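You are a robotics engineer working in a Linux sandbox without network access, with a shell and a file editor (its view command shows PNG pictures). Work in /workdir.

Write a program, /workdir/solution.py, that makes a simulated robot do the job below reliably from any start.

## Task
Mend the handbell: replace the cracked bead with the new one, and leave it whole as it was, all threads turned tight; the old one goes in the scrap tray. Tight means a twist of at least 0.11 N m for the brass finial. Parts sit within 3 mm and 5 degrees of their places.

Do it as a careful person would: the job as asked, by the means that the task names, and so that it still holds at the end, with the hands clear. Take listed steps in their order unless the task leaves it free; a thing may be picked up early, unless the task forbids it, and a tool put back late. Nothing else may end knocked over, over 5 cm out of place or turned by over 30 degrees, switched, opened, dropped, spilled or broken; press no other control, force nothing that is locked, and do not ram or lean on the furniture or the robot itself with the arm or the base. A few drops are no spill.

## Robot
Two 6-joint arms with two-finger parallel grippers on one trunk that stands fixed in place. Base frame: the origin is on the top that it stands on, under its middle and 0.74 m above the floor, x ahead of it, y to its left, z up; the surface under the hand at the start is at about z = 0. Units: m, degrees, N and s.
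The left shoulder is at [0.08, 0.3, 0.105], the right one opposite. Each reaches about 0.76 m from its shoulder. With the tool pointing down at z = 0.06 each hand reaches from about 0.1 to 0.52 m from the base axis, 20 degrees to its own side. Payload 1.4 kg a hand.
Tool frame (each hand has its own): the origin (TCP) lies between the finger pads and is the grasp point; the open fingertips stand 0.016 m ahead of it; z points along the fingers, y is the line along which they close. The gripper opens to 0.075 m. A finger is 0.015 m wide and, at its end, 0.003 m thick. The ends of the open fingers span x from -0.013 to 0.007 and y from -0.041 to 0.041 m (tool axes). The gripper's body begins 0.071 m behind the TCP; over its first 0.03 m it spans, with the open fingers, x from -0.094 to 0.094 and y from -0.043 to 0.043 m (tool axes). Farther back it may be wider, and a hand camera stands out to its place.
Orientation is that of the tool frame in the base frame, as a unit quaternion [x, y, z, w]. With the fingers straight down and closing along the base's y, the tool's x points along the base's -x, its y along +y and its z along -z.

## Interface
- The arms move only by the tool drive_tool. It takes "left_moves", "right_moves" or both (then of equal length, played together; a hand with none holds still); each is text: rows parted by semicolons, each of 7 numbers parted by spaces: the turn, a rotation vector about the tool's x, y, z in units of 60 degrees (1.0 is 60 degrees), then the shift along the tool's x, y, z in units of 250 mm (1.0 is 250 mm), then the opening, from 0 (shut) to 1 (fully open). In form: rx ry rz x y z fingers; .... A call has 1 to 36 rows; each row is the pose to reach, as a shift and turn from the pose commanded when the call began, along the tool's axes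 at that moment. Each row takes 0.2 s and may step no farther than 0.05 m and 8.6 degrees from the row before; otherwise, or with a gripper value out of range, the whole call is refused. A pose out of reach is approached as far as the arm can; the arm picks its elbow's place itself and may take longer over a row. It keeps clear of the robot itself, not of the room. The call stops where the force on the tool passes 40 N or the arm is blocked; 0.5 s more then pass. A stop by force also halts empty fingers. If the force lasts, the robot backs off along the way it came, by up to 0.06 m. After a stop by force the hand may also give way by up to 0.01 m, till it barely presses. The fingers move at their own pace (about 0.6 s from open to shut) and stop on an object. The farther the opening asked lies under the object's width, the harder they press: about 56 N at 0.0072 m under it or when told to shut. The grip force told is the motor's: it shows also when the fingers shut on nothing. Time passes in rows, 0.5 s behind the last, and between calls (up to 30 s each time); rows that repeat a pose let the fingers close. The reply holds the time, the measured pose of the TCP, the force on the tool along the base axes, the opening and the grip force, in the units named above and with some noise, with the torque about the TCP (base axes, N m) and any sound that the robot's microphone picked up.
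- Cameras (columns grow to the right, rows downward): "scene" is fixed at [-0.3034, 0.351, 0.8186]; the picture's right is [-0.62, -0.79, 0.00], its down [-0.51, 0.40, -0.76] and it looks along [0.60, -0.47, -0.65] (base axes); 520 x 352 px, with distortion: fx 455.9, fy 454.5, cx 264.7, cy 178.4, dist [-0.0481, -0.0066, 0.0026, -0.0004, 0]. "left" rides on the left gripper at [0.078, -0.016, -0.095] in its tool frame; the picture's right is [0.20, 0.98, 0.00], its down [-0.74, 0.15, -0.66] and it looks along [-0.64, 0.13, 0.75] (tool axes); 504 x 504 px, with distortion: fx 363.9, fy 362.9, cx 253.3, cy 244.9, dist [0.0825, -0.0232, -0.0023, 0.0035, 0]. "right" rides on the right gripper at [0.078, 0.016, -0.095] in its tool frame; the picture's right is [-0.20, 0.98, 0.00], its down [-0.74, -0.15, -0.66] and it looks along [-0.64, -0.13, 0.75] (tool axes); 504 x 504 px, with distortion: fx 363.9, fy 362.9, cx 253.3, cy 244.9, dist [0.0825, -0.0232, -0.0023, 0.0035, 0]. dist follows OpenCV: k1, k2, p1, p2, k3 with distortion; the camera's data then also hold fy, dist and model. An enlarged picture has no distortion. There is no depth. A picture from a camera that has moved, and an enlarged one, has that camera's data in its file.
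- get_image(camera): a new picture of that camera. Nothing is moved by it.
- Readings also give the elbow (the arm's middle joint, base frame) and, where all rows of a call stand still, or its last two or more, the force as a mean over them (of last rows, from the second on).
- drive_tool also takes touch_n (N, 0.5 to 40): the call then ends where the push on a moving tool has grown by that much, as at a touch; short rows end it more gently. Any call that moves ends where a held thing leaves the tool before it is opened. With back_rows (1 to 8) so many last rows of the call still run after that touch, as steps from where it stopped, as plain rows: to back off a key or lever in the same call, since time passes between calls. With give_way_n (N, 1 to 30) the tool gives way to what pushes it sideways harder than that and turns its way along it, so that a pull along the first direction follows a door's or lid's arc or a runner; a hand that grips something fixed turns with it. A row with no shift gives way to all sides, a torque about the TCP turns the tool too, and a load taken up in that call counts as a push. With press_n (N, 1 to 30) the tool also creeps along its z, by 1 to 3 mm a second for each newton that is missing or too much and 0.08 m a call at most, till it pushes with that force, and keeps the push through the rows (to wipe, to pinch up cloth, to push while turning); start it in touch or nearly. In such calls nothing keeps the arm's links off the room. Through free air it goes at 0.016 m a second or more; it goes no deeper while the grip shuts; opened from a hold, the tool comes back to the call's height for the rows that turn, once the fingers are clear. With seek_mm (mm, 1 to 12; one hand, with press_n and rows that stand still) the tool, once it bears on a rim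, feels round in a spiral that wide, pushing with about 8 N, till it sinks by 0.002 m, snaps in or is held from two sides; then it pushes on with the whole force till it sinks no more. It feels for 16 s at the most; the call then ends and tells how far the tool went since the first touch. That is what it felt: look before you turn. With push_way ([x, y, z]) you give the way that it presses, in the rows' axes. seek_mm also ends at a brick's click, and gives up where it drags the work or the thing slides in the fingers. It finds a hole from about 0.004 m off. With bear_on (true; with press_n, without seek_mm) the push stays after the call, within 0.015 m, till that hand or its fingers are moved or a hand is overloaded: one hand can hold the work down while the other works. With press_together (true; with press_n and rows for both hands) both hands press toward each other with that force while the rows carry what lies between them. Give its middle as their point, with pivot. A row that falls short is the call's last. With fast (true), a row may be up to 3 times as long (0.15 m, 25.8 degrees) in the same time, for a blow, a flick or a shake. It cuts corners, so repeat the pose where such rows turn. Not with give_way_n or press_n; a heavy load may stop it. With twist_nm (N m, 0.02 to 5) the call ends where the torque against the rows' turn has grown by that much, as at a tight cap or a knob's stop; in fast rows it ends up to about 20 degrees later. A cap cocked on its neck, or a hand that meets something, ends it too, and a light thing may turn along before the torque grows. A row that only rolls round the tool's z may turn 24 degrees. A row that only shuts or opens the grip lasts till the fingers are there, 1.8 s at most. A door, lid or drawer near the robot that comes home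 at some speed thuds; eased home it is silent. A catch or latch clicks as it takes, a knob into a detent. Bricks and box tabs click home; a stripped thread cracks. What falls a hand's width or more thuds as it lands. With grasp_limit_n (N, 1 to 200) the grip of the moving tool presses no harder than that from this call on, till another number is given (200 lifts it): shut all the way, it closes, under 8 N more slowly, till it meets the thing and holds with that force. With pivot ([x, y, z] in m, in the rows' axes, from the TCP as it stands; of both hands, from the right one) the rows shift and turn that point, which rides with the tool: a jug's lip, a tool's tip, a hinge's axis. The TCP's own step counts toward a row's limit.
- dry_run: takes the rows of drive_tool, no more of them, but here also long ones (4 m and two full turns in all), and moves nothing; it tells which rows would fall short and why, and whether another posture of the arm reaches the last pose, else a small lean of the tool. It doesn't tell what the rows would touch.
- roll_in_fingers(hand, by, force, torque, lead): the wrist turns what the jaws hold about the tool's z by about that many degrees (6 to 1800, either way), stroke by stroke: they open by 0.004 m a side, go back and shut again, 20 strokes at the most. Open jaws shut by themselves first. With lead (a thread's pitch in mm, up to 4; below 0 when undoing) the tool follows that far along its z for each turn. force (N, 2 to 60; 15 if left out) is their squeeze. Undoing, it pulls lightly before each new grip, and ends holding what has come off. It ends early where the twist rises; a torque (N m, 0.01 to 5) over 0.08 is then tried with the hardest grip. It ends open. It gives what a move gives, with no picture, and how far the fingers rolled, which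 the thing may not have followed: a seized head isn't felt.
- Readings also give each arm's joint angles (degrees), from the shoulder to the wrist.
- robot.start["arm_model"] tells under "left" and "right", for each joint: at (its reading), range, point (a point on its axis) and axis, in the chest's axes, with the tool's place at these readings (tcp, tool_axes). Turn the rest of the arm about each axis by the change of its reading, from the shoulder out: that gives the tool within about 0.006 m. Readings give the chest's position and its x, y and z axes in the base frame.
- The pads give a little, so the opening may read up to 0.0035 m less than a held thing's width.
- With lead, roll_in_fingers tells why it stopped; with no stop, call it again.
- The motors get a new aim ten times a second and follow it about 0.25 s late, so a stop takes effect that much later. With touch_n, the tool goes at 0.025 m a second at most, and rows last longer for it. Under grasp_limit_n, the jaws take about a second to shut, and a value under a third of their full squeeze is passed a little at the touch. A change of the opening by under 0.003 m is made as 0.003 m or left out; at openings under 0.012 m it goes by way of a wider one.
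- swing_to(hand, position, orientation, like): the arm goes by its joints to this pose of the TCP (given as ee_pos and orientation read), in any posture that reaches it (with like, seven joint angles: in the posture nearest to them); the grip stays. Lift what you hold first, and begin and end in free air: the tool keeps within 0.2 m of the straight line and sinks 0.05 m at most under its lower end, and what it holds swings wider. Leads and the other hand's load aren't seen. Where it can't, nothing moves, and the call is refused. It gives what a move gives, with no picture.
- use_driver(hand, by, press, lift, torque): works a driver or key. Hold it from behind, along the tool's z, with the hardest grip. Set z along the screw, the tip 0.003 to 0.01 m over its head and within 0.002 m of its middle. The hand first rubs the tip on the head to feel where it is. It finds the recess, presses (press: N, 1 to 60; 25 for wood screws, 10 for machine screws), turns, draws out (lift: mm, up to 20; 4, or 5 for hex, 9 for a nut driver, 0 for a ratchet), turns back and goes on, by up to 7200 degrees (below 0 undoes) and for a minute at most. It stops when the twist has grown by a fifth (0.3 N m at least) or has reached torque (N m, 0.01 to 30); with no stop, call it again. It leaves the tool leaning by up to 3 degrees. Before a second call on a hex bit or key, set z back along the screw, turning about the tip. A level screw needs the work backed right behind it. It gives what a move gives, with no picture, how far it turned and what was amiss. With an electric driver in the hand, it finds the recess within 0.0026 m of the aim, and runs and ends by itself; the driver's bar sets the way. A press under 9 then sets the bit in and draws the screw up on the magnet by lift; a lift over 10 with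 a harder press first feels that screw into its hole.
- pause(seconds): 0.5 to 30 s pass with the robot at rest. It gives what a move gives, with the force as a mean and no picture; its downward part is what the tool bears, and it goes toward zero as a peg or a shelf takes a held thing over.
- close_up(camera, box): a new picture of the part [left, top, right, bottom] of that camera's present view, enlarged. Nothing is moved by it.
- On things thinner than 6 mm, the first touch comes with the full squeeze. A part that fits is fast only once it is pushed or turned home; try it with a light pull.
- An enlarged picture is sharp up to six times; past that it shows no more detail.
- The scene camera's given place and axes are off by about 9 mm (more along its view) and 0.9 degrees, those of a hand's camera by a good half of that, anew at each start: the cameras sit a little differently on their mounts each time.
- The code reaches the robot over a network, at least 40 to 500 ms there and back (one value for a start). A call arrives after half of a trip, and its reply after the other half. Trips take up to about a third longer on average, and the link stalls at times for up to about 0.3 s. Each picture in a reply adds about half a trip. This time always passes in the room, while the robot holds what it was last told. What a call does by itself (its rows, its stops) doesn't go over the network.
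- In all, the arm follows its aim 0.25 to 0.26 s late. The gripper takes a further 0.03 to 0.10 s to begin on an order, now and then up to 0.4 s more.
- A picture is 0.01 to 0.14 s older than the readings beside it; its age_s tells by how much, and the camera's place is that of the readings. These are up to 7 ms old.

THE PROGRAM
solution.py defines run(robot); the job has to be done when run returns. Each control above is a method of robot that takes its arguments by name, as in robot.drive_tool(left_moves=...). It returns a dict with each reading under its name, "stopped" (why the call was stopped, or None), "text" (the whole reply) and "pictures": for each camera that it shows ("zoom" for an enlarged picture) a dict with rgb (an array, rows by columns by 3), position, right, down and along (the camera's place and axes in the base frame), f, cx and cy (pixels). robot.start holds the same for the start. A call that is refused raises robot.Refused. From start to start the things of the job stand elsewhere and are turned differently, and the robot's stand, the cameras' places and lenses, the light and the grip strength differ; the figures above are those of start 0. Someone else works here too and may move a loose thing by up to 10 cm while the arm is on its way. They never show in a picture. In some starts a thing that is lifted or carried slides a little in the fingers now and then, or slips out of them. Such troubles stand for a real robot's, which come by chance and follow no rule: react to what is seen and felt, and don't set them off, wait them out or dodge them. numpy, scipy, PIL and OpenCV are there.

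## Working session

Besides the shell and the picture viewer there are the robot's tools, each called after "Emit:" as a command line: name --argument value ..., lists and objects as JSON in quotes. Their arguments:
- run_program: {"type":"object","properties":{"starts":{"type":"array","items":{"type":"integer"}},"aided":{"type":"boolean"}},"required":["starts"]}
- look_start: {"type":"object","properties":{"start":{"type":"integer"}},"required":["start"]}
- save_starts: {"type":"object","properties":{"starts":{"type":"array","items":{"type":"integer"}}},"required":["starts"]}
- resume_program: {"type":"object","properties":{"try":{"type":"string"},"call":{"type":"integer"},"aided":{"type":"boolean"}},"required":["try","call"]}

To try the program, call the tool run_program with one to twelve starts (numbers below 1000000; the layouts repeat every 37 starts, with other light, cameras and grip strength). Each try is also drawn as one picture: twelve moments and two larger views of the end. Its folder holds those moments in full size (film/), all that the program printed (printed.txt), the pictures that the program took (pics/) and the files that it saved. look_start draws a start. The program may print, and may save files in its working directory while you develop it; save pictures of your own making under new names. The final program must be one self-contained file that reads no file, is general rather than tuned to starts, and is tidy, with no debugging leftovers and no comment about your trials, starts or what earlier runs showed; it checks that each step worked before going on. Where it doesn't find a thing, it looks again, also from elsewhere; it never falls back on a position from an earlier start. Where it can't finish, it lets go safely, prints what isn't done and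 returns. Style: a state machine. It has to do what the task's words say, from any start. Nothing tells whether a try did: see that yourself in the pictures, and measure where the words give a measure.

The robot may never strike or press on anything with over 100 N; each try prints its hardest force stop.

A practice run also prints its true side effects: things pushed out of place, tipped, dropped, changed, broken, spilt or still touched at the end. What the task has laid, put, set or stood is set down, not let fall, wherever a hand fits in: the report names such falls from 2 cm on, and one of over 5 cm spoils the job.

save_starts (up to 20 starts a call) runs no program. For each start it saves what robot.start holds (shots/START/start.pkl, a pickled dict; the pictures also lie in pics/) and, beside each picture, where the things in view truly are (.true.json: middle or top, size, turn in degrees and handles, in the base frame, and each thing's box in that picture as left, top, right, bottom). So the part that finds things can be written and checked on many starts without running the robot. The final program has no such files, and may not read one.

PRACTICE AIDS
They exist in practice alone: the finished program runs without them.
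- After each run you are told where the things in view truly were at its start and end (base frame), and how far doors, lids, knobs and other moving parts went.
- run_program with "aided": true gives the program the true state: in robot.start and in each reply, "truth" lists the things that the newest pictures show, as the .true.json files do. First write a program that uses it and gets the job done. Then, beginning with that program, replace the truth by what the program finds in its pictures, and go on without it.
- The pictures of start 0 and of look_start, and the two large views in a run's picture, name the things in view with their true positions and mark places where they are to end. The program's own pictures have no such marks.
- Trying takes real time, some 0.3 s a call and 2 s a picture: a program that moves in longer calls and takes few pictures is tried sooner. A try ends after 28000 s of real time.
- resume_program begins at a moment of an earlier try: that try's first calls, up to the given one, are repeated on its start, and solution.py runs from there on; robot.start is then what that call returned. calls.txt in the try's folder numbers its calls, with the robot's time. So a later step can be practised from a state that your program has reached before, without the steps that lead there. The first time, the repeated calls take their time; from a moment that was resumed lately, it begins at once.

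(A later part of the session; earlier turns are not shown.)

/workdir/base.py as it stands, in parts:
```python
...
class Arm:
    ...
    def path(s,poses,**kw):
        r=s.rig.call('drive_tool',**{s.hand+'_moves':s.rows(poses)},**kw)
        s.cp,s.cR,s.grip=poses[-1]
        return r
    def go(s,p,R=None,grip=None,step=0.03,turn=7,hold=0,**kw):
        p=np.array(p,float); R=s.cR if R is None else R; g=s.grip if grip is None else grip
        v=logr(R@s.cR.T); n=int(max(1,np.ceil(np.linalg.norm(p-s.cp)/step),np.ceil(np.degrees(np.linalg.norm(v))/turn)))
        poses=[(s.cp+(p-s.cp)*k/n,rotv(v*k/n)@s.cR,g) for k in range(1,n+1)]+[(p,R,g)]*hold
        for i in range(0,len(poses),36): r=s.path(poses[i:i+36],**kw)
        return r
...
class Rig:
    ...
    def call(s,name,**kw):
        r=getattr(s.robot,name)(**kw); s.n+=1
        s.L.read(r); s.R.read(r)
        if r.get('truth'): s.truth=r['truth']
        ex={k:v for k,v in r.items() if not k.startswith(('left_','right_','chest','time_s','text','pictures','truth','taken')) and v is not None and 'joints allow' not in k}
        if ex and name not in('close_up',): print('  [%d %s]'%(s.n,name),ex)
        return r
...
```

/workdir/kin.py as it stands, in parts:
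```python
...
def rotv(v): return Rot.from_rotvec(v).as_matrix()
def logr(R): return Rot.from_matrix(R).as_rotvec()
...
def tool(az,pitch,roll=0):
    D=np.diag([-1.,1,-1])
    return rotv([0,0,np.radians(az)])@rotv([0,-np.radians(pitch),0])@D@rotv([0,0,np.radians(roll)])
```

View /workdir/start0/pics/000_scene.png

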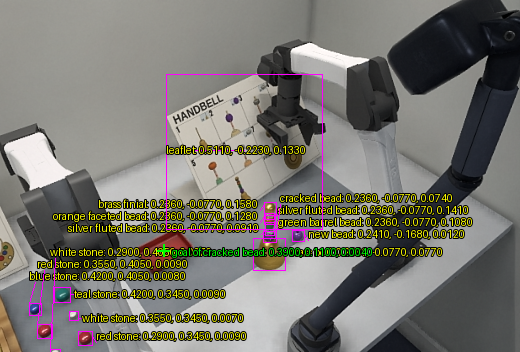

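```bash
cd /workdir; cut -c1-200 runs/009_start1/calls.txt; ls runs/009_start1; python - <<'E'
import pickle
s=pickle.load(open('shots/1/start.pkl','rb'))
print(s.keys()); print(s['text'][:3000])
E
```

```text
1 2.2 s drive_tool
2 3.5 s pause
3 4.0 s close_up
4 6.8 s drive_tool
5 8.2 s pause
6 8.7 s get_image
7 10.4 s drive_tool
8 11.7 s drive_tool
9 12.9 s drive_tool
10 14.0 s drive_tool
11 15.4 s pause
12 15.8 s get_image
13 17.3 s drive_tool
14 18.4 s drive_tool
15 22.3 s drive_tool
16 22.7 s get_image
17 24.4 s drive_tool
18 25.9 s drive_tool
19 27.4 s drive_tool
20 27.8 s get_image
21 29.6 s drive_tool
22 29.9 s get_image
calls.txt
film
film.png
log.pkl
pics
printed.txt
solution.py
dict_keys(['stopped', 'text', 'time_s', 'left_ee_pos', 'left_orientation', 'left_ft_force', 'left_wrist_torque', 'left_grip_width', 'left_grasp_force', 'left_joint angles', 'left_elbow', 'right_ee_pos', 'right_orientation', 'right_ft_force', 'right_wrist_torque', 'right_grip_width', 'right_grasp_force', 'right_joint angles', 'right_elbow', 'chest position', 'chest axes', 'pictures', 'arm_model'])
time_s: 0.0
left_ee_pos: [0.3997, 0.2966, 0.1224]
left_orientation: [-0.004, 1.0, -0.004, 0.004]
left_ft_force: [0.4, 0.3, -0.1]
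left_wrist_torque: [-0.03, -0.03, 0.06]
left_grip_width: 0.075
left_grasp_force: 0.1
left_joint angles: [0.3, 24.7, 0.0, 75.0, 79.9, 89.6, 0.7]
left_elbow: [0.1899, 0.2989, 0.345]
right_ee_pos: [0.3993, -0.2967, 0.1307]
right_orientation: [0.005, 1.0, 0.005, 0.003]
right_ft_force: [0.6, 0.5, 0.0]
right_wrist_torque: [-0.02, 0.01, 0.03]
right_grip_width: 0.075
right_grasp_force: 0.0
right_joint angles: [0.2, 24.9, 0.0, 72.8, 82.0, 89.4, 0.8]
right_elbow: [0.191, -0.3, 0.3449]
chest position: [-0.0001, -0.0001, 0.105]
chest axes: [[1.0, 0.0, 0.0], [0.0, 1.0, 0.0], [0.0, 0.0, 1.0]]
```

```bash
cd /workdir; cat > solution.py <<'E'
import numpy as np
def show(r,tag):
    T={t['name']:t for t in r.get('truth',[])}
    print(tag,'t',r['time_s'],'p',r['right_ee_pos'],'f',r['right_ft_force'],'tq',r['right_wrist_torque'],'w',r['right_grip_width'],r['right_grasp_force'],'q6',r['right_joint angles'][-1])
    print('    ',[(n,T[n]['centre'],T[n]['yaw'],T[n]['tilt']) for n in ('brass bell','brass finial') if n in T])
    ex={k:v for k,v in r.items() if not k.startswith(('left_','right_','chest','time_s','text','pictures','truth','taken')) and v is not None}
    if ex: print('    ',ex)
def run(robot):
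    d=lambda rows,**k: robot.drive_tool(right_moves=';'.join(' '.join(map(str,x)) for x in rows),**k)
    show(d([(0,0,0,0,0,0,0)]*3,grasp_limit_n=200),'grip')
    show(d([(0,0,0,0,0,0,0)]*5,press_n=12,bear_on=True),'press')
    for k in range(6):
        show(d([(0,0,-0.08,0,0,0,0),(0,0,-0.16,0,0,0,0)],press_n=12),'turn')
    r=robot.roll_in_fingers(hand='right',by=-360,force=30,lead=-1.0); show(r,'roll'); print(r['text'][:200])
    robot.get_image(camera='right')
E
```

```text
(no output)
```

Emit:
resume_program --try "009_start1" --call 15 --aided true

```text
start 1: the program ran to its end; ended at 80 s after 10 calls; force stops 0; side effects: bl finial is still touched; picture: runs/012_start1/film.png
truly, at the start (base frame, m): brass bell middle [0.26, -0.14, 0.077], turned -117.0 degrees; new bead middle [0.211, -0.167, 0.012], turned -90.0 degrees; silver fluted bead middle [0.26, -0.14, 0.091], turned -117.0 degrees; green barrel bead middle [0.26, -0.14, 0.108], turned -117.0 degrees; orange faceted bead middle [0.26, -0.14, 0.128], turned -117.0 degrees; brass finial middle [0.26, -0.14, 0.158], turned -117.0 degrees; cracked bead middle [0.26, -0.14, 0.074], turned -117.0 degrees; scrap top [0.36, 0.048, 0.004], turned 126.0 degrees; teal stone middle [0.37, 0.445, 0.009], turned -90.0 degrees; pink bead stock jar middle [0.63, -0.41, 0.054], turned -81.0 degrees; scrap tray middle [0.36, 0.048, 0.012], turned 126.0 degrees; leaflet middle [0.548, -0.033, 0.133], turned -90.0 degrees; leaflet middle [0.594, 0.69, 0.133], turned -90.0 degrees
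truly, at the end (base frame, m): brass bell middle [0.261, -0.138, 0.077], turned -105.0 degrees; new bead middle [0.211, -0.167, 0.012], turned -90.0 degrees; silver fluted bead middle [0.261, -0.137, 0.092], turned -105.0 degrees; green barrel bead middle [0.261, -0.137, 0.109], turned -105.0 degrees; orange faceted bead middle [0.261, -0.137, 0.129], turned -104.0 degrees; silver fluted bead middle [0.261, -0.137, 0.142], turned -104.0 degrees; brass finial middle [0.261, -0.136, 0.159], turned 49.0 degrees; cracked bead middle [0.261, -0.138, 0.075], turned -105.0 degrees; scrap top [0.36, 0.048, 0.004], turned 126.0 degrees; teal stone middle [0.37, 0.445, 0.009], turned -90.0 degrees; scrap tray middle [0.36, 0.048, 0.012], turned 126.0 degrees; leaflet middle [0.548, -0.033, 0.133], turned -90.0 degrees; leaflet middle [0.594, 0.69, 0.133], turned -90.0 degrees
[0.2594, -0.1386, 0.1593] f [-0.9, -1.3, 9.6] tq [-0.08, -0.03, -0.09] w 0.0229 50.6 q6 -1.2
     [('brass bell', [0.26, -0.139, 0.077], -117.0, 0), ('brass finial', [0.26, -0.139, 0.158], -117.0, 0)]
     {"right joints allow a turn about the tool's z of": [120.0, -120.0]}
turn t 27.0 p [0.2583, -0.138, 0.1592] f [1.0, 1.9, 14.0] tq [-0.14, -0.11, -0.16] w 0.0229 50.2 q6 -7.8
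     [('brass bell', [0.26, -0.139, 0.077], -116.0, 0), ('brass finial', [0.26, -0.139, 0.158], -109.0, 0)]
     {"right joints allow a turn about the tool's z of": [130.0, -110.0]}
turn t 28.4 p [0.2582, -0.1381, 0.159] f [2.0, 4.6, 15.6] tq [0.0, -0.17, -0.11] w 0.0229 50.7 q6 -16.2
     [('brass bell', [0.26, -0.139, 0.077], -116.0, 0), ('brass finial', [0.26, -0.139, 0.158], -99.0, 0)]
     {"right joints allow a turn about the tool's z of": [140.0, -100.0]}
turn t 29.7 p [0.2585, -0.1384, 0.159] f [2.8, 2.9, 12.6] tq [-0.01, -0.19, -0.07] w 0.0229 49.8 q6 -24.8
     [('brass bell', [0.26, -0.139, 0.077], -116.0, 0), ('brass finial', [0.26, -0.139, 0.158], -89.0, 0)]
     {"right joints allow a turn about the tool's z of": [150.0, -90.0]}
turn t 31.0 p [0.2584, -0.1385, 0.1588] f [0.8, 0.9, 8.6] tq [-0.14, -0.01, -0.08] w 0.0229 50.4 q6 -33.3
     [('brass bell', [0.26, -0.139, 0.077], -116.0, 0), ('brass finial', [0.26, -0.14, 0.158], -79.0, 0)]
     {"right joints allow a turn about the tool's z of": [160.0, -80.0]}
turn t 32.3 p [0.2582, -0.1386, 0.1581] f [3.0, 4.1, 16.4] tq [0.0, -0.01, -0.09] w 0.0229 50.4 q6 -41.9
     [('brass bell', [0.26, -0.139, 0.077], -116.0, 0), ('brass finial', [0.26, -0.139, 0.158], -70.0, 0)]
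     {"right joints allow a turn about the tool's z of": [170.0, -70.0]}
turn t 33.6 p [0.2584, -0.1384, 0.1583] f [1.4, 2.3, 10.9] tq [0.16, -0.25, -0.05] w 0.0229 50.0 q6 -50.0
     [('brass bell', [0.26, -0.139, 0.077], -116.0, 0), ('brass finial', [0.26, -0.139, 0.158], -61.0, 0)]
     {"right joints allow a turn about the tool's z of": [180.0, -60.0]}
roll t 79.0 p [0.261, -0.1355, 0.1584] f [3.1, 3.6, 0.1] tq [-0.02, -0.04, -0.05] w 0.0232 26.0 q6 -117.5
     [('brass bell', [0.261, -0.138, 0.077], -105.0, 1), ('brass finial', [0.261, -0.137, 0.159], 48.0, 1)]
     {'stopped': 'the arm has no room for the strokes', 'fingers rolled': -113.0, 'strokes': 5}
time_s: 79.0
left_ee_pos: [0.3997, 0.2965, 0.1225]
left_orientation: [-0.004, 1.0, -0.004, 0.004]
left_ft_force: [0.3, 0.6, 0.0]
left_wrist_torque: [-0.02, 0.0, 0.0]
left_grip_width: 0.075
left_grasp_
```

```bash
cd /workdir; cat > x0.py <<'E'
import numpy as np, pickle
LOG=[]
def show(r,tag,names=('brass bell','brass finial')):
    T={t['name']:t for t in r.get('truth',[])}
    print(tag,'t',r['time_s'],'p',r['right_ee_pos'],'f',r['right_ft_force'],'tq',r['right_wrist_torque'],'w',r['right_grip_width'],r['right_grasp_force'],'q6',r['right_joint angles'][-1],[(n[6:],T[n]['centre'],T[n]['yaw'],T[n]['tilt']) for n in names if n in T])
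    ex={k:v for k,v in r.items() if not k.startswith(('left_','right','chest','time_s','text','pictures','truth','taken')) and v is not None}
    if ex: print('    ',ex)
E
cat x0.py > solution.py; cat >> solution.py <<'E'
def run(robot):
    d=lambda rows,**k: robot.drive_tool(right_moves=';'.join(' '.join(map(str,x)) for x in rows),**k)
    O=0.45
    show(d([(0,0,0,0,0,0,O)]*3),'open')
    show(d([(0,0,0,0,0,-0.004,O)]*2),'up')
    for k in range(14):
        show(d([(0,0,i/3,0,0,0,O) for i in range(1,7)]+[(0,0,2,0,0,0,O)]*2),'back')
        d([(0,0,0,0,0,0,0)]*5,grasp_limit_n=15)
        show(d([(0,0,-i/3,0,0,-0.0002*i,0) for i in range(1,7)]+[(0,0,-2,0,0,-0.0012,0)]*2),'turn')
        d([(0,0,0,0,0,0,O)]*3)
    robot.get_image(camera='right')
E
```

```text
(no output)
```

Emit:
resume_program --try "012_start1" --call 23 --aided true

```text
start 1: the program ran to its end; ended at 169 s after 59 calls; force stops 0; side effects: none; picture: runs/013_start1/film.png
truly, at the start (base frame, m): brass bell middle [0.26, -0.14, 0.077], turned -117.0 degrees; new bead middle [0.211, -0.167, 0.012], turned -90.0 degrees; silver fluted bead middle [0.26, -0.14, 0.091], turned -117.0 degrees; green barrel bead middle [0.26, -0.14, 0.108], turned -117.0 degrees; orange faceted bead middle [0.26, -0.14, 0.128], turned -117.0 degrees; brass finial middle [0.26, -0.14, 0.158], turned -117.0 degrees; cracked bead middle [0.26, -0.14, 0.074], turned -117.0 degrees; scrap top [0.36, 0.048, 0.004], turned 126.0 degrees; teal stone middle [0.37, 0.445, 0.009], turned -90.0 degrees; pink bead stock jar middle [0.63, -0.41, 0.054], turned -81.0 degrees; scrap tray middle [0.36, 0.048, 0.012], turned 126.0 degrees; leaflet middle [0.548, -0.033, 0.133], turned -90.0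 degrees; leaflet middle [0.594, 0.69, 0.133], turned -90.0 degrees
truly, at the end (base frame, m): brass bell middle [0.259, -0.135, 0.077], turned -89.0 degrees; new bead middle [0.211, -0.167, 0.012], turned -90.0 degrees; silver fluted bead middle [0.259, -0.134, 0.091], turned -88.0 degrees; green barrel bead middle [0.259, -0.134, 0.109], turned -89.0 degrees; orange faceted bead middle [0.259, -0.134, 0.129], turned -89.0 degrees; silver fluted bead middle [0.259, -0.135, 0.141], turned -94.0 degrees; brass finial middle [0.259, -0.135, 0.159], turned 148.0 degrees; cracked bead middle [0.259, -0.134, 0.074], turned -88.0 degrees; scrap top [0.36, 0.048, 0.004], turned 126.0 degrees; teal stone middle [0.37, 0.445, 0.009], turned -90.0 degrees; white stone middle [0.305, 0.445, 0.007], turned -90.0 degrees; blue stone middle [0.37, 0.505, 0.008], turned -90.0 degrees; red stone middle [0.24, 0.445, 0.009], turned -90.0 degrees; red stone middle [0.305, 0.505, 0.009], turned -90.0 degrees; scrap tray middle [0.36, 0.048, 0.012], turned 126.0 degrees; white stone middle [0.24, 0.505, 0.007], turned -90.0 degrees
 [0.2585, -0.1368, 0.1568] f [5.7, 4.0, -0.1] tq [-0.03, 0.0, -0.06] w 0.0234 9.7 q6 -50.9 [('bell', [0.259, -0.138, 0.078], -14.0, 1), ('finial', [0.261, -0.14, 0.16], 161.0, 1)]
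back t 114.4 p [0.2558, -0.1372, 0.1585] f [4.1, 3.5, 2.5] tq [0.06, 0.03, 0.05] w 0.0334 0.1 q6 52.4 [('bell', [0.258, -0.137, 0.077], -14.0, 0), ('finial', [0.258, -0.137, 0.158], 161.0, 0)]
turn t 119.4 p [0.2582, -0.1374, 0.1578] f [2.4, 2.2, -0.5] tq [-0.03, -0.02, -0.06] w 0.0236 11.3 q6 -51.1 [('bell', [0.26, -0.137, 0.079], 94.0, 1), ('finial', [0.26, -0.138, 0.16], -81.0, 1)]
back t 123.4 p [0.2564, -0.1373, 0.1593] f [4.6, 2.4, 2.6] tq [0.04, 0.07, 0.09] w 0.0334 0.1 q6 52.2 [('bell', [0.26, -0.136, 0.077], 94.0, 0), ('finial', [0.26, -0.136, 0.158], -81.0, 0)]
turn t 128.4 p [0.2575, -0.1369, 0.1576] f [2.1, 3.0, -0.2] tq [-0.04, 0.0, -0.08] w 0.0232 16.1 q6 -50.9 [('bell', [0.259, -0.136, 0.078], -168.0, 1), ('finial', [0.259, -0.137, 0.16], 38.0, 1)]
back t 132.8 p [0.2574, -0.1378, 0.1593] f [4.5, 2.7, 1.9] tq [0.0, 0.05, 0.03] w 0.0342 0.0 q6 52.0 [('bell', [0.259, -0.134, 0.077], -168.0, 0), ('finial', [0.259, -0.134, 0.158], 36.0, 0)]
turn t 138.1 p [0.2592, -0.1377, 0.1574] f [4.0, 4.4, 0.6] tq [-0.09, -0.01, -0.07] w 0.0232 13.0 q6 -51.3 [('bell', [0.26, -0.138, 0.078], -60.0, 1), ('finial', [0.261, -0.14, 0.16], 155.0, 1)]
back t 142.5 p [0.2565, -0.1374, 0.1601] f [4.2, 3.2, 2.1] tq [0.02, 0.05, 0.07] w 0.0342 0.1 q6 52.2 [('bell', [0.259, -0.136, 0.077], -60.0, 0), ('finial', [0.259, -0.136, 0.159], 154.0, 0)]
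turn t 147.8 p [0.2589, -0.1371, 0.1584] f [4.6, 4.2, 0.1] tq [-0.03, -0.01, -0.07] w 0.0236 15.0 q6 -51.1 [('bell', [0.26, -0.136, 0.079], 45.0, 2), ('finial', [0.261, -0.137, 0.16], -87.0, 2)]
back t 152.0 p [0.257, -0.1375, 0.1601] f [4.1, 3.2, 2.9] tq [0.04, 0.11, 0.05] w 0.0334 0.1 q6 52.4 [('bell', [0.258, -0.134, 0.077], 45.0, 0), ('finial', [0.258, -0.134, 0.159], -89.0, 0)]
turn t 157.3 p [0.259, -0.1362, 0.1583] f [3.7, 3.5, -1.0] tq [-0.03, 0.0, -0.04] w 0.0236 10.0 q6 -50.9 [('bell', [0.26, -0.137, 0.078], 152.0, 2), ('finial', [0.261, -0.139, 0.16], 30.0, 2)]
back t 161.4 p [0.2566, -0.1383, 0.1593] f [3.4, 2.6, 2.9] tq [0.03, 0.06, 0.06] w 0.0334 0.1 q6 52.1 [('bell', [0.259, -0.136, 0.077], 152.0, 0), ('finial', [0.259, -0.136, 0.159], 29.0, 0)]
turn t 166.7 p [0.2592, -0.137, 0.1587] f [3.9, 5.0, -1.5] tq [-0.04, -0.02, -0.1] w 0.0234 9.2 q6 -51.1 [('bell', [0.26, -0.137, 0.079], -89.0, 2), ('finial', [0.261, -0.138, 0.161], 148.0, 2)]
```

```bash
cd /workdir; cat runs/013_start1/printed.txt
```

```text
open t 35.3 p [0.2582, -0.1393, 0.1566] f [0.9, 1.9, 3.1] tq [-0.04, -0.04, -0.06] w 0.0339 0.2 q6 -51.1 [('bell', [0.26, -0.139, 0.077], -116.0, 0), ('finial', [0.26, -0.139, 0.158], -59.0, 0)]
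up t 36.6 p [0.2584, -0.1393, 0.1567] f [-3.0, -2.4, -2.2] tq [-0.02, -0.02, -0.08] w 0.0339 0.1 q6 -51.1 [('bell', [0.26, -0.139, 0.077], -116.0, 0), ('finial', [0.26, -0.139, 0.158], -59.0, 0)]
back t 39.1 p [0.2562, -0.1379, 0.1555] f [3.3, 1.7, 2.3] tq [-0.01, 0.06, 0.07] w 0.0339 0.0 q6 52.2 [('bell', [0.26, -0.139, 0.077], -116.0, 0), ('finial', [0.26, -0.139, 0.158], -59.0, 0)]
turn t 44.4 p [0.2599, -0.137, 0.1547] f [3.0, 5.3, 0.5] tq [-0.07, -0.03, -0.05] w 0.0228 14.7 q6 -51.2 [('bell', [0.261, -0.134, 0.078], -25.0, 1), ('finial', [0.261, -0.135, 0.16], 59.0, 1)]
back t 48.6 p [0.2568, -0.1364, 0.1569] f [3.6, 2.9, 3.0] tq [0.06, 0.06, 0.07] w 0.0338 0.0 q6 52.4 [('bell', [0.26, -0.133, 0.077], -26.0, 0), ('finial', [0.26, -0.133, 0.158], 57.0, 0)]
turn t 53.9 p [0.2588, -0.1365, 0.1553] f [4.5, 3.5, -0.7] tq [-0.02, -0.02, -0.04] w 0.0231 14.7 q6 -51.1 [('bell', [0.26, -0.137, 0.078], 85.0, 1), ('finial', [0.261, -0.137, 0.16], 176.0, 1)]
back t 57.9 p [0.2564, -0.1383, 0.1564] f [4.8, 3.5, 1.5] tq [0.02, 0.05, 0.04] w 0.034 0.1 q6 52.0 [('bell', [0.259, -0.137, 0.077], 85.0, 0), ('finial', [0.259, -0.137, 0.158], 175.0, 0)]
turn t 63.1 p [0.2591, -0.1367, 0.1545] f [3.4, 4.1, 0.0] tq [-0.06, -0.03, -0.05] w 0.0231 11.5 q6 -51.0 [('bell', [0.26, -0.136, 0.078], -166.0, 1), ('finial', [0.261, -0.138, 0.159], -67.0, 1)]
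back t 67.3 p [0.2564, -0.1382, 0.1575] f [3.8, 3.3, 2.4] tq [0.05, 0.04, 0.07] w 0.034 0.0 q6 52.1 [('bell', [0.259, -0.135, 0.077], -166.0, 0), ('finial', [0.259, -0.135, 0.158], -69.0, 0)]
turn t 72.6 p [0.259, -0.137, 0.1555] f [3.8, 4.1, 0.6] tq [-0.04, -0.03, -0.06] w 0.0232 14.3 q6 -51.1 [('bell', [0.26, -0.137, 0.077], -75.0, 1), ('finial', [0.261, -0.138, 0.159], 50.0, 1)]
back t 76.8 p [0.2568, -0.1379, 0.1577] f [3.4, 1.9, 1.4] tq [0.06, 0.05, 0.04] w 0.0333 0.0 q6 52.2 [('bell', [0.259, -0.136, 0.077], -75.0, 0), ('finial', [0.259, -0.136, 0.158], 49.0, 0)]
turn t 82.0 p [0.2594, -0.1362, 0.1557] f [4.2, 4.3, 0.0] tq [-0.01, -0.04, -0.05] w 0.0232 10.3 q6 -51.1 [('bell', [0.26, -0.135, 0.078], 26.0, 1), ('finial', [0.261, -0.136, 0.16], 168.0, 1)]
back t 86.2 p [0.2567, -0.1377, 0.1579] f [4.4, 3.5, 3.3] tq [0.08, 0.06, 0.02] w 0.0333 0.1 q6 52.2 [('bell', [0.26, -0.134, 0.077], 26.0, 0), ('finial', [0.26, -0.134, 0.158], 167.0, 0)]
turn t 91.5 p [0.2601, -0.1359, 0.1563] f [4.0, 4.0, 0.7] tq [-0.04, -0.03, -0.08] w 0.0232 9.7 q6 -51.3 [('bell', [0.261, -0.136, 0.078], 133.0, 1), ('finial', [0.262, -0.136, 0.16], -74.0, 1)]
back t 95.8 p [0.2573, -0.1377, 0.1583] f [4.0, 2.1, 1.2] tq [0.03, 0.04, 0.06] w 0.0333 0.1 q6 52.0 [('bell', [0.26, -0.135, 0.077], 133.0, 0), ('finial', [0.26, -0.135, 0.158], -74.0, 0)]
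turn t 100.8 p [0.2587, -0.1362, 0.1564] f [3.8, 3.3, -0.1] tq [-0.02, -0.01, -0.07] w 0.0232 9.7 q6 -50.9 [('bell', [0.26, -0.135, 0.078], -116.0, 2), ('finial', [0.261, -0.137, 0.16], 44.0, 2)]
back t 105.0 p [0.2573, -0.1374, 0.1584] f [4.2, 2.8, 2.1] tq [0.04, 0.05, 0.04] w 0.0333 0.1 q6 52.0 [('bell', [0.259, -0.133, 0.077], -117.0, 0), ('finial', [0.259, -0.133, 0.158], 43.0, 0)]
turn t 110.2 p [0.2585, -0.1368, 0.1568] f [5.7, 4.0, -0.1] tq [-0.03, 0.0, -0.06] w 0.0234 9.7 q6 -50.9 [('bell', [0.259, -0.138, 0.078], -14.0, 1), ('finial', [0.261, -0.14, 0.16], 161.0, 1)]
back t 114.4 p [0.2558, -0.1372, 0.1585] f [4.1, 3.5, 2.5] tq [0.06, 0.03, 0.05] w 0.0334 0.1 q6 52.4 [('bell', [0.258, -0.137, 0.077], -14.0, 0), ('finial', [0.258, -0.137, 0.158], 161.0, 0)]
turn t 119.4 p [0.2582, -0.1374, 0.1578] f [2.4, 2.2, -0.5] tq [-0.03, -0.02, -0.06] w 0.0236 11.3 q6 -51.1 [('bell', [0.26, -0.137, 0.079], 94.0, 1), ('finial', [0.26, -0.138, 0.16], -81.0, 1)]
back t 123.4 p [0.2564, -0.1373, 0.1593] f [4.6, 2.4, 2.6] tq [0.04, 0.07, 0.09] w 0.0334 0.1 q6 52.2 [('bell', [0.26, -0.136, 0.077], 94.0, 0), ('finial', [0.26, -0.136, 0.158], -81.0, 0)]
turn t 128.4 p [0.2575, -0.1369, 0.1576] f [2.1, 3.0, -0.2] tq [-0.04, 0.0, -0.08] w 0.0232 16.1 q6 -50.9 [('bell', [0.259, -0.136, 0.078], -168.0, 1), ('finial', [0.259, -0.137, 0.16], 38.0, 1)]
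back t 132.8 p [0.2574, -0.1378, 0.1593] f [4.5, 2.7, 1.9] tq [0.0, 0.05, 0.03] w 0.0342 0.0 q6 52.0 [('bell', [0.259, -0.134, 0.077], -168.0, 0), ('finial', [0.259, -0.134, 0.158], 36.0, 0)]
turn t 138.1 p [0.2592, -0.1377, 0.1574] f [4.0, 4.4, 0.6] tq [-0.09, -0.01, -0.07] w 0.0232 13.0 q6 -51.3 [('bell', [0.26, -0.138, 0.078], -60.0, 1), ('finial', [0.261, -0.14, 0.16], 155.0, 1)]
back t 142.5 p [0.2565, -0.1374, 0.1601] f [4.2, 3.2, 2.1] tq [0.02, 0.05, 0.07] w 0.0342 0.1 q6 52.2 [('bell', [0.259, -0.136, 0.077], -60.0, 0), ('finial', [0.259, -0.136, 0.159], 154.0, 0)]
turn t 147.8 p [0.2589, -0.1371, 0.1584] f [4.6, 4.2, 0.1] tq [-0.03, -0.01, -0.07] w 0.0236 15.0 q6 -51.1 [('bell', [0.26, -0.136, 0.079], 45.0, 2), ('finial', [0.261, -0.137, 0.16], -87.0, 2)]
back t 152.0 p [0.257, -0.1375, 0.1601] f [4.1, 3.2, 2.9] tq [0.04, 0.11, 0.05] w 0.0334 0.1 q6 52.4 [('bell', [0.258, -0.134, 0.077], 45.0, 0), ('finial', [0.258, -0.134, 0.159], -89.0, 0)]
turn t 157.3 p [0.259, -0.1362, 0.1583] f [3.7, 3.5, -1.0] tq [-0.03, 0.0, -0.04] w 0.0236 10.0 q6 -50.9 [('bell', [0.26, -0.137, 0.078], 152.0, 2), ('finial', [0.261, -0.139, 0.16], 30.0, 2)]
back t 161.4 p [0.2566, -0.1383, 0.1593] f [3.4, 2.6, 2.9] tq [0.03, 0.06, 0.06] w 0.0334 0.1 q6 52.1 [('bell', [0.259, -0.136, 0.077], 152.0, 0), ('finial', [0.259, -0.136, 0.159], 29.0, 0)]
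turn t 166.7 p [0.2592, -0.137, 0.1587] f [3.9, 5.0, -1.5] tq [-0.04, -0.02, -0.1] w 0.0234 9.2 q6 -51.1 [('bell', [0.26, -0.137, 0.079], -89.0, 2), ('finial', [0.261, -0.138, 0.161], 148.0, 2)]
```

```bash
cd /workdir; cat x0.py > solution.py; cat >> solution.py <<'E'
def run(robot):
    d=lambda rows,**k: robot.drive_tool(right_moves=';'.join(' '.join(map(str,x)) for x in rows),**k)
    O=0.45
    show(d([(0,0,0,0,0,0,O)]*3),'open')
    show(d([(0,0,0,0,0,-0.004,O)]*2),'up')
    for k in range(14):
        d([(0,0,i/3,0,0,0,O) for i in range(1,7)]+[(0,0,2,0,0,0,O)]*2)
        r=d([(0,0,0,0,0,0,0)]*5,grasp_limit_n=40); z=r['right_ee_pos'][2]
        r=d([(0,0,0,0,0,0,0)]*3+[(0,0,-i/4,0,0,0,0) for i in range(1,9)],press_n=6); show(r,'turn')
        r=d([(0,0,0,0,0,0,O)]*3)
        d([(0,0,0,0,0,(r['right_ee_pos'][2]-0.160)*4,O)]*1)
    robot.get_image(camera='right')
E
```

```text
(no output)
```

Emit:
resume_program --try "012_start1" --call 23 --aided true

```text
start 1: the program ran to its end; ended at 195 s after 73 calls; force stops 0; side effects: bl finial is still touched; picture: runs/014_start1/film.png
truly, at the start (base frame, m): brass bell middle [0.26, -0.14, 0.077], turned -117.0 degrees; new bead middle [0.211, -0.167, 0.012], turned -90.0 degrees; silver fluted bead middle [0.26, -0.14, 0.091], turned -117.0 degrees; green barrel bead middle [0.26, -0.14, 0.108], turned -117.0 degrees; orange faceted bead middle [0.26, -0.14, 0.128], turned -117.0 degrees; brass finial middle [0.26, -0.14, 0.158], turned -117.0 degrees; cracked bead middle [0.26, -0.14, 0.074], turned -117.0 degrees; scrap top [0.36, 0.048, 0.004], turned 126.0 degrees; teal stone middle [0.37, 0.445, 0.009], turned -90.0 degrees; pink bead stock jar middle [0.63, -0.41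, 0.054], turned -81.0 degrees; scrap tray middle [0.36, 0.048, 0.012], turned 126.0 degrees; leaflet middle [0.548, -0.033, 0.133], turned -90.0 degrees; leaflet middle [0.594, 0.69, 0.133], turned -90.0 degrees
truly, at the end (base frame, m): brass bell middle [0.236, -0.137, 0.08], turned -108.0 degrees; new bead middle [0.207, -0.17, 0.012], turned -86.0 degrees; silver fluted bead middle [0.235, -0.138, 0.094], turned -104.0 degrees; green barrel bead middle [0.233, -0.138, 0.111], turned -106.0 degrees; orange faceted bead middle [0.232, -0.138, 0.131], turned -106.0 degrees; silver fluted bead middle [0.231, -0.139, 0.144], turned -102.0 degrees; brass finial middle [0.23, -0.139, 0.162], turned 39.0 degrees; cracked bead middle [0.236, -0.138, 0.077], turned -108.0 degrees; scrap top [0.36, 0.048, 0.004], turned 126.0 degrees; teal stone middle [0.37, 0.445, 0.009], turned -90.0 degrees; white stone middle [0.305, 0.445, 0.007], turned -90.0 degrees; blue stone middle [0.37, 0.505, 0.008], turned -90.0 degrees; red stone middle [0.24, 0.445, 0.009], turned -90.0 degrees; red stone middle [0.305, 0.505, 0.009], turned -90.0 degrees; scrap tray middle [0.36, 0.048, 0.012], turned 126.0 degrees; white stone middle [0.24, 0.505, 0.007], turned -90.0 degrees
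, 0.1574] f [1.5, 2.6, 7.9] tq [-0.1, -0.11, -0.04] w 0.0229 36.7 q6 -48.4 [('bell', [0.256, -0.138, 0.077], -107.0, 1), ('finial', [0.257, -0.139, 0.159], 174.0, 1)]
turn t 65.8 p [0.2543, -0.1353, 0.1564] f [0.8, 4.4, 7.3] tq [-0.04, 0.0, -0.06] w 0.0228 36.5 q6 -48.2 [('bell', [0.254, -0.137, 0.077], -105.0, 1), ('finial', [0.255, -0.138, 0.159], -69.0, 1)]
turn t 77.0 p [0.2541, -0.1356, 0.1575] f [1.5, 4.8, 8.4] tq [-0.02, 0.02, -0.09] w 0.0229 37.2 q6 -48.2 [('bell', [0.254, -0.138, 0.078], -103.0, 1), ('finial', [0.255, -0.14, 0.16], 46.0, 1)]
turn t 88.6 p [0.2537, -0.1364, 0.1574] f [1.5, 4.2, 7.5] tq [-0.04, -0.02, -0.07] w 0.0229 36.9 q6 -48.3 [('bell', [0.253, -0.139, 0.078], -102.0, 2), ('finial', [0.254, -0.141, 0.161], 163.0, 2)]
turn t 100.4 p [0.2546, -0.1353, 0.1559] f [0.9, 4.8, 11.1] tq [-0.05, -0.06, -0.05] w 0.0226 36.1 q6 -48.4 [('bell', [0.254, -0.139, 0.078], -103.0, 2), ('finial', [0.255, -0.142, 0.161], -84.0, 2)]
turn t 112.0 p [0.254, -0.1346, 0.1567] f [-0.4, 4.0, 8.3] tq [0.0, 0.04, -0.04] w 0.0219 33.8 q6 -48.3 [('bell', [0.253, -0.139, 0.079], -103.0, 3), ('finial', [0.255, -0.143, 0.162], 29.0, 3)]
turn t 123.4 p [0.2594, -0.139, 0.1359] f [4.1, 2.9, 2.8] tq [-0.06, -0.01, -0.04] w 0.0003 0.1 q6 -49.4 [('bell', [0.24, -0.139, 0.08], -107.0, 6), ('finial', [0.234, -0.145, 0.163], 22.0, 6)]
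turn t 134.6 p [0.2595, -0.1382, 0.1375] f [3.8, 2.8, 2.1] tq [-0.07, 0.03, -0.08] w 0.0 8.6 q6 -49.2 [('bell', [0.241, -0.136, 0.079], -107.0, 3), ('finial', [0.236, -0.139, 0.162], 26.0, 3)]
turn t 145.8 p [0.2602, -0.1379, 0.1376] f [3.9, 3.8, 2.7] tq [-0.11, 0.02, -0.04] w 0.0 12.3 q6 -49.1 [('bell', [0.241, -0.136, 0.079], -107.0, 3), ('finial', [0.237, -0.138, 0.162], 29.0, 3)]
turn t 157.0 p [0.2597, -0.1378, 0.1379] f [4.0, 3.2, 2.3] tq [-0.05, 0.05, -0.06] w 0.0 10.4 q6 -49.2 [('bell', [0.24, -0.136, 0.079], -107.0, 3), ('finial', [0.237, -0.138, 0.162], 34.0, 3)]
turn t 168.5 p [0.2599, -0.1379, 0.1386] f [4.3, 3.2, 3.2] tq [-0.1, 0.02, -0.06] w 0.0 9.7 q6 -49.3 [('bell', [0.24, -0.136, 0.078], -108.0, 3), ('finial', [0.237, -0.138, 0.161], 37.0, 3)]
turn t 179.8 p [0.2609, -0.1382, 0.1375] f [4.6, 3.9, 2.6] tq [-0.09, 0.02, -0.04] w 0.0 12.6 q6 -50.5 [('bell', [0.241, -0.137, 0.078], -108.0, 2), ('finial', [0.238, -0.139, 0.161], 38.0, 2)]
turn t 190.9 p [0.2599, -0.1396, 0.137] f [4.7, 3.1, 2.4] tq [-0.06, 0.04, -0.05] w 0.0 12.4 q6 -49.6 [('bell', [0.24, -0.138, 0.078], -108.0, 3), ('finial', [0.237, -0.14, 0.162], 40.0, 3)]
```

```bash
cd /workdir; head -12 runs/014_start1/printed.txt
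```

```text
open t 35.3 p [0.2582, -0.1393, 0.1566] f [0.9, 1.9, 3.1] tq [-0.04, -0.04, -0.06] w 0.0339 0.2 q6 -51.1 [('bell', [0.26, -0.139, 0.077], -116.0, 0), ('finial', [0.26, -0.139, 0.158], -59.0, 0)]
up t 36.6 p [0.2584, -0.1393, 0.1567] f [-3.0, -2.4, -2.2] tq [-0.02, -0.02, -0.08] w 0.0339 0.1 q6 -51.1 [('bell', [0.26, -0.139, 0.077], -116.0, 0), ('finial', [0.26, -0.139, 0.158], -59.0, 0)]
turn t 44.5 p [0.2578, -0.1397, 0.1527] f [2.2, 3.9, 6.4] tq [-0.14, 0.14, -0.03] w 0.0223 35.9 q6 -48.8 [('bell', [0.26, -0.139, 0.077], -114.0, 0), ('finial', [0.26, -0.139, 0.159], 57.0, 0)]
turn t 55.1 p [0.256, -0.1404, 0.1574] f [1.5, 2.6, 7.9] tq [-0.1, -0.11, -0.04] w 0.0229 36.7 q6 -48.4 [('bell', [0.256, -0.138, 0.077], -107.0, 1), ('finial', [0.257, -0.139, 0.159], 174.0, 1)]
turn t 65.8 p [0.2543, -0.1353, 0.1564] f [0.8, 4.4, 7.3] tq [-0.04, 0.0, -0.06] w 0.0228 36.5 q6 -48.2 [('bell', [0.254, -0.137, 0.077], -105.0, 1), ('finial', [0.255, -0.138, 0.159], -69.0, 1)]
turn t 77.0 p [0.2541, -0.1356, 0.1575] f [1.5, 4.8, 8.4] tq [-0.02, 0.02, -0.09] w 0.0229 37.2 q6 -48.2 [('bell', [0.254, -0.138, 0.078], -103.0, 1), ('finial', [0.255, -0.14, 0.16], 46.0, 1)]
turn t 88.6 p [0.2537, -0.1364, 0.1574] f [1.5, 4.2, 7.5] tq [-0.04, -0.02, -0.07] w 0.0229 36.9 q6 -48.3 [('bell', [0.253, -0.139, 0.078], -102.0, 2), ('finial', [0.254, -0.141, 0.161], 163.0, 2)]
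turn t 100.4 p [0.2546, -0.1353, 0.1559] f [0.9, 4.8, 11.1] tq [-0.05, -0.06, -0.05] w 0.0226 36.1 q6 -48.4 [('bell', [0.254, -0.139, 0.078], -103.0, 2), ('finial', [0.255, -0.142, 0.161], -84.0, 2)]
turn t 112.0 p [0.254, -0.1346, 0.1567] f [-0.4, 4.0, 8.3] tq [0.0, 0.04, -0.04] w 0.0219 33.8 q6 -48.3 [('bell', [0.253, -0.139, 0.079], -103.0, 3), ('finial', [0.255, -0.143, 0.162], 29.0, 3)]
turn t 123.4 p [0.2594, -0.139, 0.1359] f [4.1, 2.9, 2.8] tq [-0.06, -0.01, -0.04] w 0.0003 0.1 q6 -49.4 [('bell', [0.24, -0.139, 0.08], -107.0, 6), ('finial', [0.234, -0.145, 0.163], 22.0, 6)]
turn t 134.6 p [0.2595, -0.1382, 0.1375] f [3.8, 2.8, 2.1] tq [-0.07, 0.03, -0.08] w 0.0 8.6 q6 -49.2 [('bell', [0.241, -0.136, 0.079], -107.0, 3), ('finial', [0.236, -0.139, 0.162], 26.0, 3)]
turn t 145.8 p [0.2602, -0.1379, 0.1376] f [3.9, 3.8, 2.7] tq [-0.11, 0.02, -0.04] w 0.0 12.3 q6 -49.1 [('bell', [0.241, -0.136, 0.079], -107.0, 3), ('finial', [0.237, -0.138, 0.162], 29.0, 3)]
```

```bash
cd /workdir; cat > e7.py <<'E'
def run(robot):
    g=Rig(robot); A=g.R; rng=np.random.default_rng(0)
    az=25; R=tool(az,20); p0=np.array([0.06+0.24*np.cos(np.radians(az)),-0.3+0.24*np.sin(np.radians(az)),0.215])
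    Fm=rotv([0,0,np.radians(az)]); ey=Fm[:,1]
    A.go([0.3,-0.3,0.18],tool(0,15)); A.go(p0,R,hold=2)
    def err(): return np.r_[(A.p-A.cp)@Fm*1000,np.degrees(logr(A.R@A.cR.T))@Fm]
    np.set_printoptions(precision=2)
    for mode in ('direct','cycle','dither'):
        E=[]
        for k in range(8):
            p=p0+Fm@np.r_[rng.uniform(-.002,.002,2),0]
            if mode=='direct': rows=[(p,R,1)]*2
            if mode=='cycle': rows=[(p+0.012*Z+0.005*ey,R,1)]*3+[(p+0.008*Z,R,1),(p+0.004*Z,R,1),(p,R,1),(p,R,1)]
            if mode=='dither': rows=[(p+a*np.array([1,1,1.])@Fm.T*0.001,R,1) for a in (4,4,-3,-3,2,2,-1.3,-1.3,.7,.7,-.3,0,0)]
            A.path(rows); e1=err(); g.call('pause',seconds=1.5); e2=err()
            A.path([(p-0.003*Z,R,1),(p-0.006*Z,R,1),(p-0.006*Z,R,1)]); e3=err()
            A.path([(p+0.004*Z,R,1),(p+0.004*Z,R,1),(p,R,1),(p,R,1)])
            E.append(np.r_[e1,e2,e3])
        E=np.array(E); print(mode); print(E.mean(0).reshape(3,6)); print(E.std(0).reshape(3,6))
    r=g.call('get_image',camera='right'); print({k:v for k,v in r['pictures']['right'].items() if k!='rgb'})
E
cat kin.py base.py vis0.py help0.py e7.py > solution.py
```

```text
(no output)
```

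Emit:
run_program --starts '[1,3]'

```text
start 1: the program ran to its end; ended at 197 s after 99 calls; force stops 0; side effects: none; picture: runs/015_start1/film.png
truly, at the start (base frame, m): brass bell middle [0.26, -0.14, 0.077], turned -117.0 degrees; new bead middle [0.211, -0.167, 0.012], turned -90.0 degrees; silver fluted bead middle [0.26, -0.14, 0.091], turned -117.0 degrees; green barrel bead middle [0.26, -0.14, 0.108], turned -117.0 degrees; orange faceted bead middle [0.26, -0.14, 0.128], turned -117.0 degrees; brass finial middle [0.26, -0.14, 0.158], turned -117.0 degrees; cracked bead middle [0.26, -0.14, 0.074], turned -117.0 degrees; scrap top [0.36, 0.048, 0.004], turned 126.0 degrees; teal stone middle [0.37, 0.445, 0.009], turned -90.0 degrees; pink bead stock jar middle [0.63, -0.41, 0.054], turned -81.0 degrees; scrap tray middle [0.36, 0.048, 0.012], turned 126.0 degrees; leaflet middle [0.548, -0.033, 0.133], turned -90.0 degrees; leaflet middle [0.594, 0.69, 0.133], turned -90.0 degrees
truly, at the end (base frame, m): brass bell middle [0.26, -0.14, 0.077], turned -117.0 degrees; new bead middle [0.211, -0.167, 0.012], turned -90.0 degrees; silver fluted bead middle [0.26, -0.14, 0.091], turned -117.0 degrees; green barrel bead middle [0.26, -0.14, 0.108], turned -117.0 degrees; orange faceted bead middle [0.26, -0.14, 0.128], turned -117.0 degrees; silver fluted bead middle [0.26, -0.14, 0.141], turned -117.0 degrees; brass finial middle [0.26, -0.14, 0.158], turned -117.0 degrees; cracked bead middle [0.26, -0.14, 0.074], turned -117.0 degrees; scrap top [0.36, 0.048, 0.004], turned 126.0 degrees; teal stone middle [0.37, 0.445, 0.009], turned -90.0 degrees; scrap tray middle [0.36, 0.048, 0.012], turned 126.0 degrees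; leaflet middle [0.548, -0.033, 0.133], turned -90.0 degrees; leaflet middle [0.594, 0.69, 0.133], turned -90.0 degrees; pink bead stock jar middle [0.63, -0.41, 0.054], turned -81.0 degrees
direct
[[-0.15  1.4   0.01  0.25  0.15  0.14]
 [-0.15  1.47  0.03  0.25  0.15  0.15]
 [-1.61  0.95 -0.25  0.24  0.6   0.11]]
[[1.37 0.91 0.34 0.09 0.19 0.31]
 [1.27 0.88 0.35 0.1  0.19 0.32]
 [0.52 0.4  0.22 0.06 0.01 0.34]]
cycle
[[-1.55  0.92 -0.44  0.14  0.62 -0.24]
 [-1.47  0.88 -0.56  0.14  0.63 -0.23]
 [-1.3   0.63 -0.25  0.12  0.6  -0.26]]
[[0.43 0.61 0.47 0.09 0.03 0.07]
 [0.43 0.63 0.5  0.09 0.03 0.06]
 [0.37 0.39 0.35 0.09 0.05 0.05]]
dither
[[-0.43  0.25  0.03 -0.08  0.17  0.11]
 [-0.45  0.29 -0.04 -0.08  0.18  0.11]
 [-1.54  0.35 -0.17 -0.08  0.58  0.11]]
[[0.55 0.49 0.41 0.09 0.11 0.08]
 [0.54 0.44 0.4  0.09 0.14 0.07]
 [0.49 0.54 0.49 0.09 0.03 0.11]]
{'position': array([ 0.17, -0.23,  0.28]), 'right': array([-0.24,  0.97,  0.07]), 'down': array([0.49, 0.06, 0.87]), 'along': array([ 0.84,  0.24, -0.49]), 'f': 363.9, 'cx': 253.3, 'cy': 244.9, 'fy': 362.9, 'dist': array([ 0.08, -0.02, -0.  ,  0.  ,  0.  ]), 'model': 'radial', 'age_s': 0.054}

start 3: the program ran to its end; ended at 170 s after 99 calls; force stops 0; side effects: none; picture: runs/015_start3/film.png
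truly, at the start (base frame, m): brass bell middle [0.337, -0.097, 0.077], turned -151.0 degrees; new bead middle [0.308, -0.19, 0.012], turned -121.0 degrees; silver fluted bead middle [0.337, -0.097, 0.091], turned -151.0 degrees; green barrel bead middle [0.337, -0.097, 0.108], turned -151.0 degrees; orange faceted bead middle [0.337, -0.097, 0.128], turned -151.0 degrees; brass finial middle [0.337, -0.097, 0.158], turned -151.0 degrees; cracked bead middle [0.337, -0.097, 0.074], turned -151.0 degrees; scrap top [0.285, 0.037, 0.004], turned 43.0 degrees; teal stone middle [0.37, 0.395, 0.009], turned -90.0 degrees; blue stone middle [0.37, 0.455, 0.008], turned -90.0 degrees; pink bead stock jar middle [0.63, -0.46, 0.054], turned -81.0 degrees; scrap tray middle [0.285, 0.037, 0.012], turned 43.0 degrees; leaflet middle [0.598, 0.046, 0.133], turned -91.0 degrees; leaflet middle [0.594, 0.64, 0.133], turned -90.0 degrees
truly, at the end (base frame, m): brass bell middle [0.337, -0.097, 0.077], turned -151.0 degrees; new bead middle [0.308, -0.19, 0.012], turned -121.0 degrees; silver fluted bead middle [0.337, -0.097, 0.091], turned -151.0 degrees; green barrel bead middle [0.337, -0.097, 0.108], turned -151.0 degrees; orange faceted bead middle [0.337, -0.097, 0.128], turned -151.0 degrees; silver fluted bead middle [0.337, -0.097, 0.141], turned -151.0 degrees; brass finial middle [0.337, -0.097, 0.158], turned -151.0 degrees; cracked bead middle [0.337, -0.097, 0.074], turned -151.0 degrees; scrap top [0.285, 0.037, 0.004], turned 43.0 degrees; teal stone middle [0.37, 0.395, 0.009], turned -90.0 degrees; blue stone middle [0.37, 0.455, 0.008], turned -90.0 degrees; scrap tray middle [0.285, 0.037, 0.012], turned 43.0 degrees; leaflet middle [0.598, 0.046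, 0.133], turned -91.0 degrees; leaflet middle [0.594, 0.64, 0.133], turned -90.0 degrees
direct
[[-0.43  0.57 -0.07  0.19  0.02 -0.  ]
 [-0.44  0.55 -0.12  0.19  0.02  0.  ]
 [-1.83  0.65 -0.19  0.19  0.37  0.02]]
[[1.   0.23 0.53 0.09 0.18 0.34]
 [0.99 0.21 0.44 0.08 0.19 0.34]
 [0.31 0.44 0.22 0.11 0.03 0.3 ]]
cycle
[[-1.61  0.19 -0.37  0.05  0.43 -0.39]
 [-1.63  0.16 -0.6   0.05  0.43 -0.39]
 [-1.61  0.15 -0.17  0.03  0.43 -0.38]]
[[0.23 0.39 0.29 0.05 0.01 0.01]
 [0.18 0.23 0.14 0.05 0.01 0.01]
 [0.33 0.2  0.22 0.06 0.01 0.03]]
dither
[[-0.49 -0.3   0.29 -0.14 -0.07  0.04]
 [-0.52 -0.29  0.26 -0.14 -0.07  0.04]
 [-1.75 -0.33 -0.27 -0.14  0.39 -0.04]]
[[0.3  0.22 0.19 0.09 0.05 0.07]
 [0.26 0.23 0.17 0.09 0.05 0.07]
 [0.38 0.41 0.32 0.09 0.04 0.07]]
{'position': array([ 0.18, -0.23,  0.28]), 'right': array([-0.24,  0.97,  0.07]), 'down': array([0.49, 0.06, 0.87]), 'along': array([ 0.84,  0.24, -0.49]), 'f': 363.9, 'cx': 253.3, 'cy': 244.9, 'fy': 362.9, 'dist': array([ 0.08, -0.02, -0.  ,  0.  ,  0.  ]), 'model': 'radial', 'age_s': 0.049}
```

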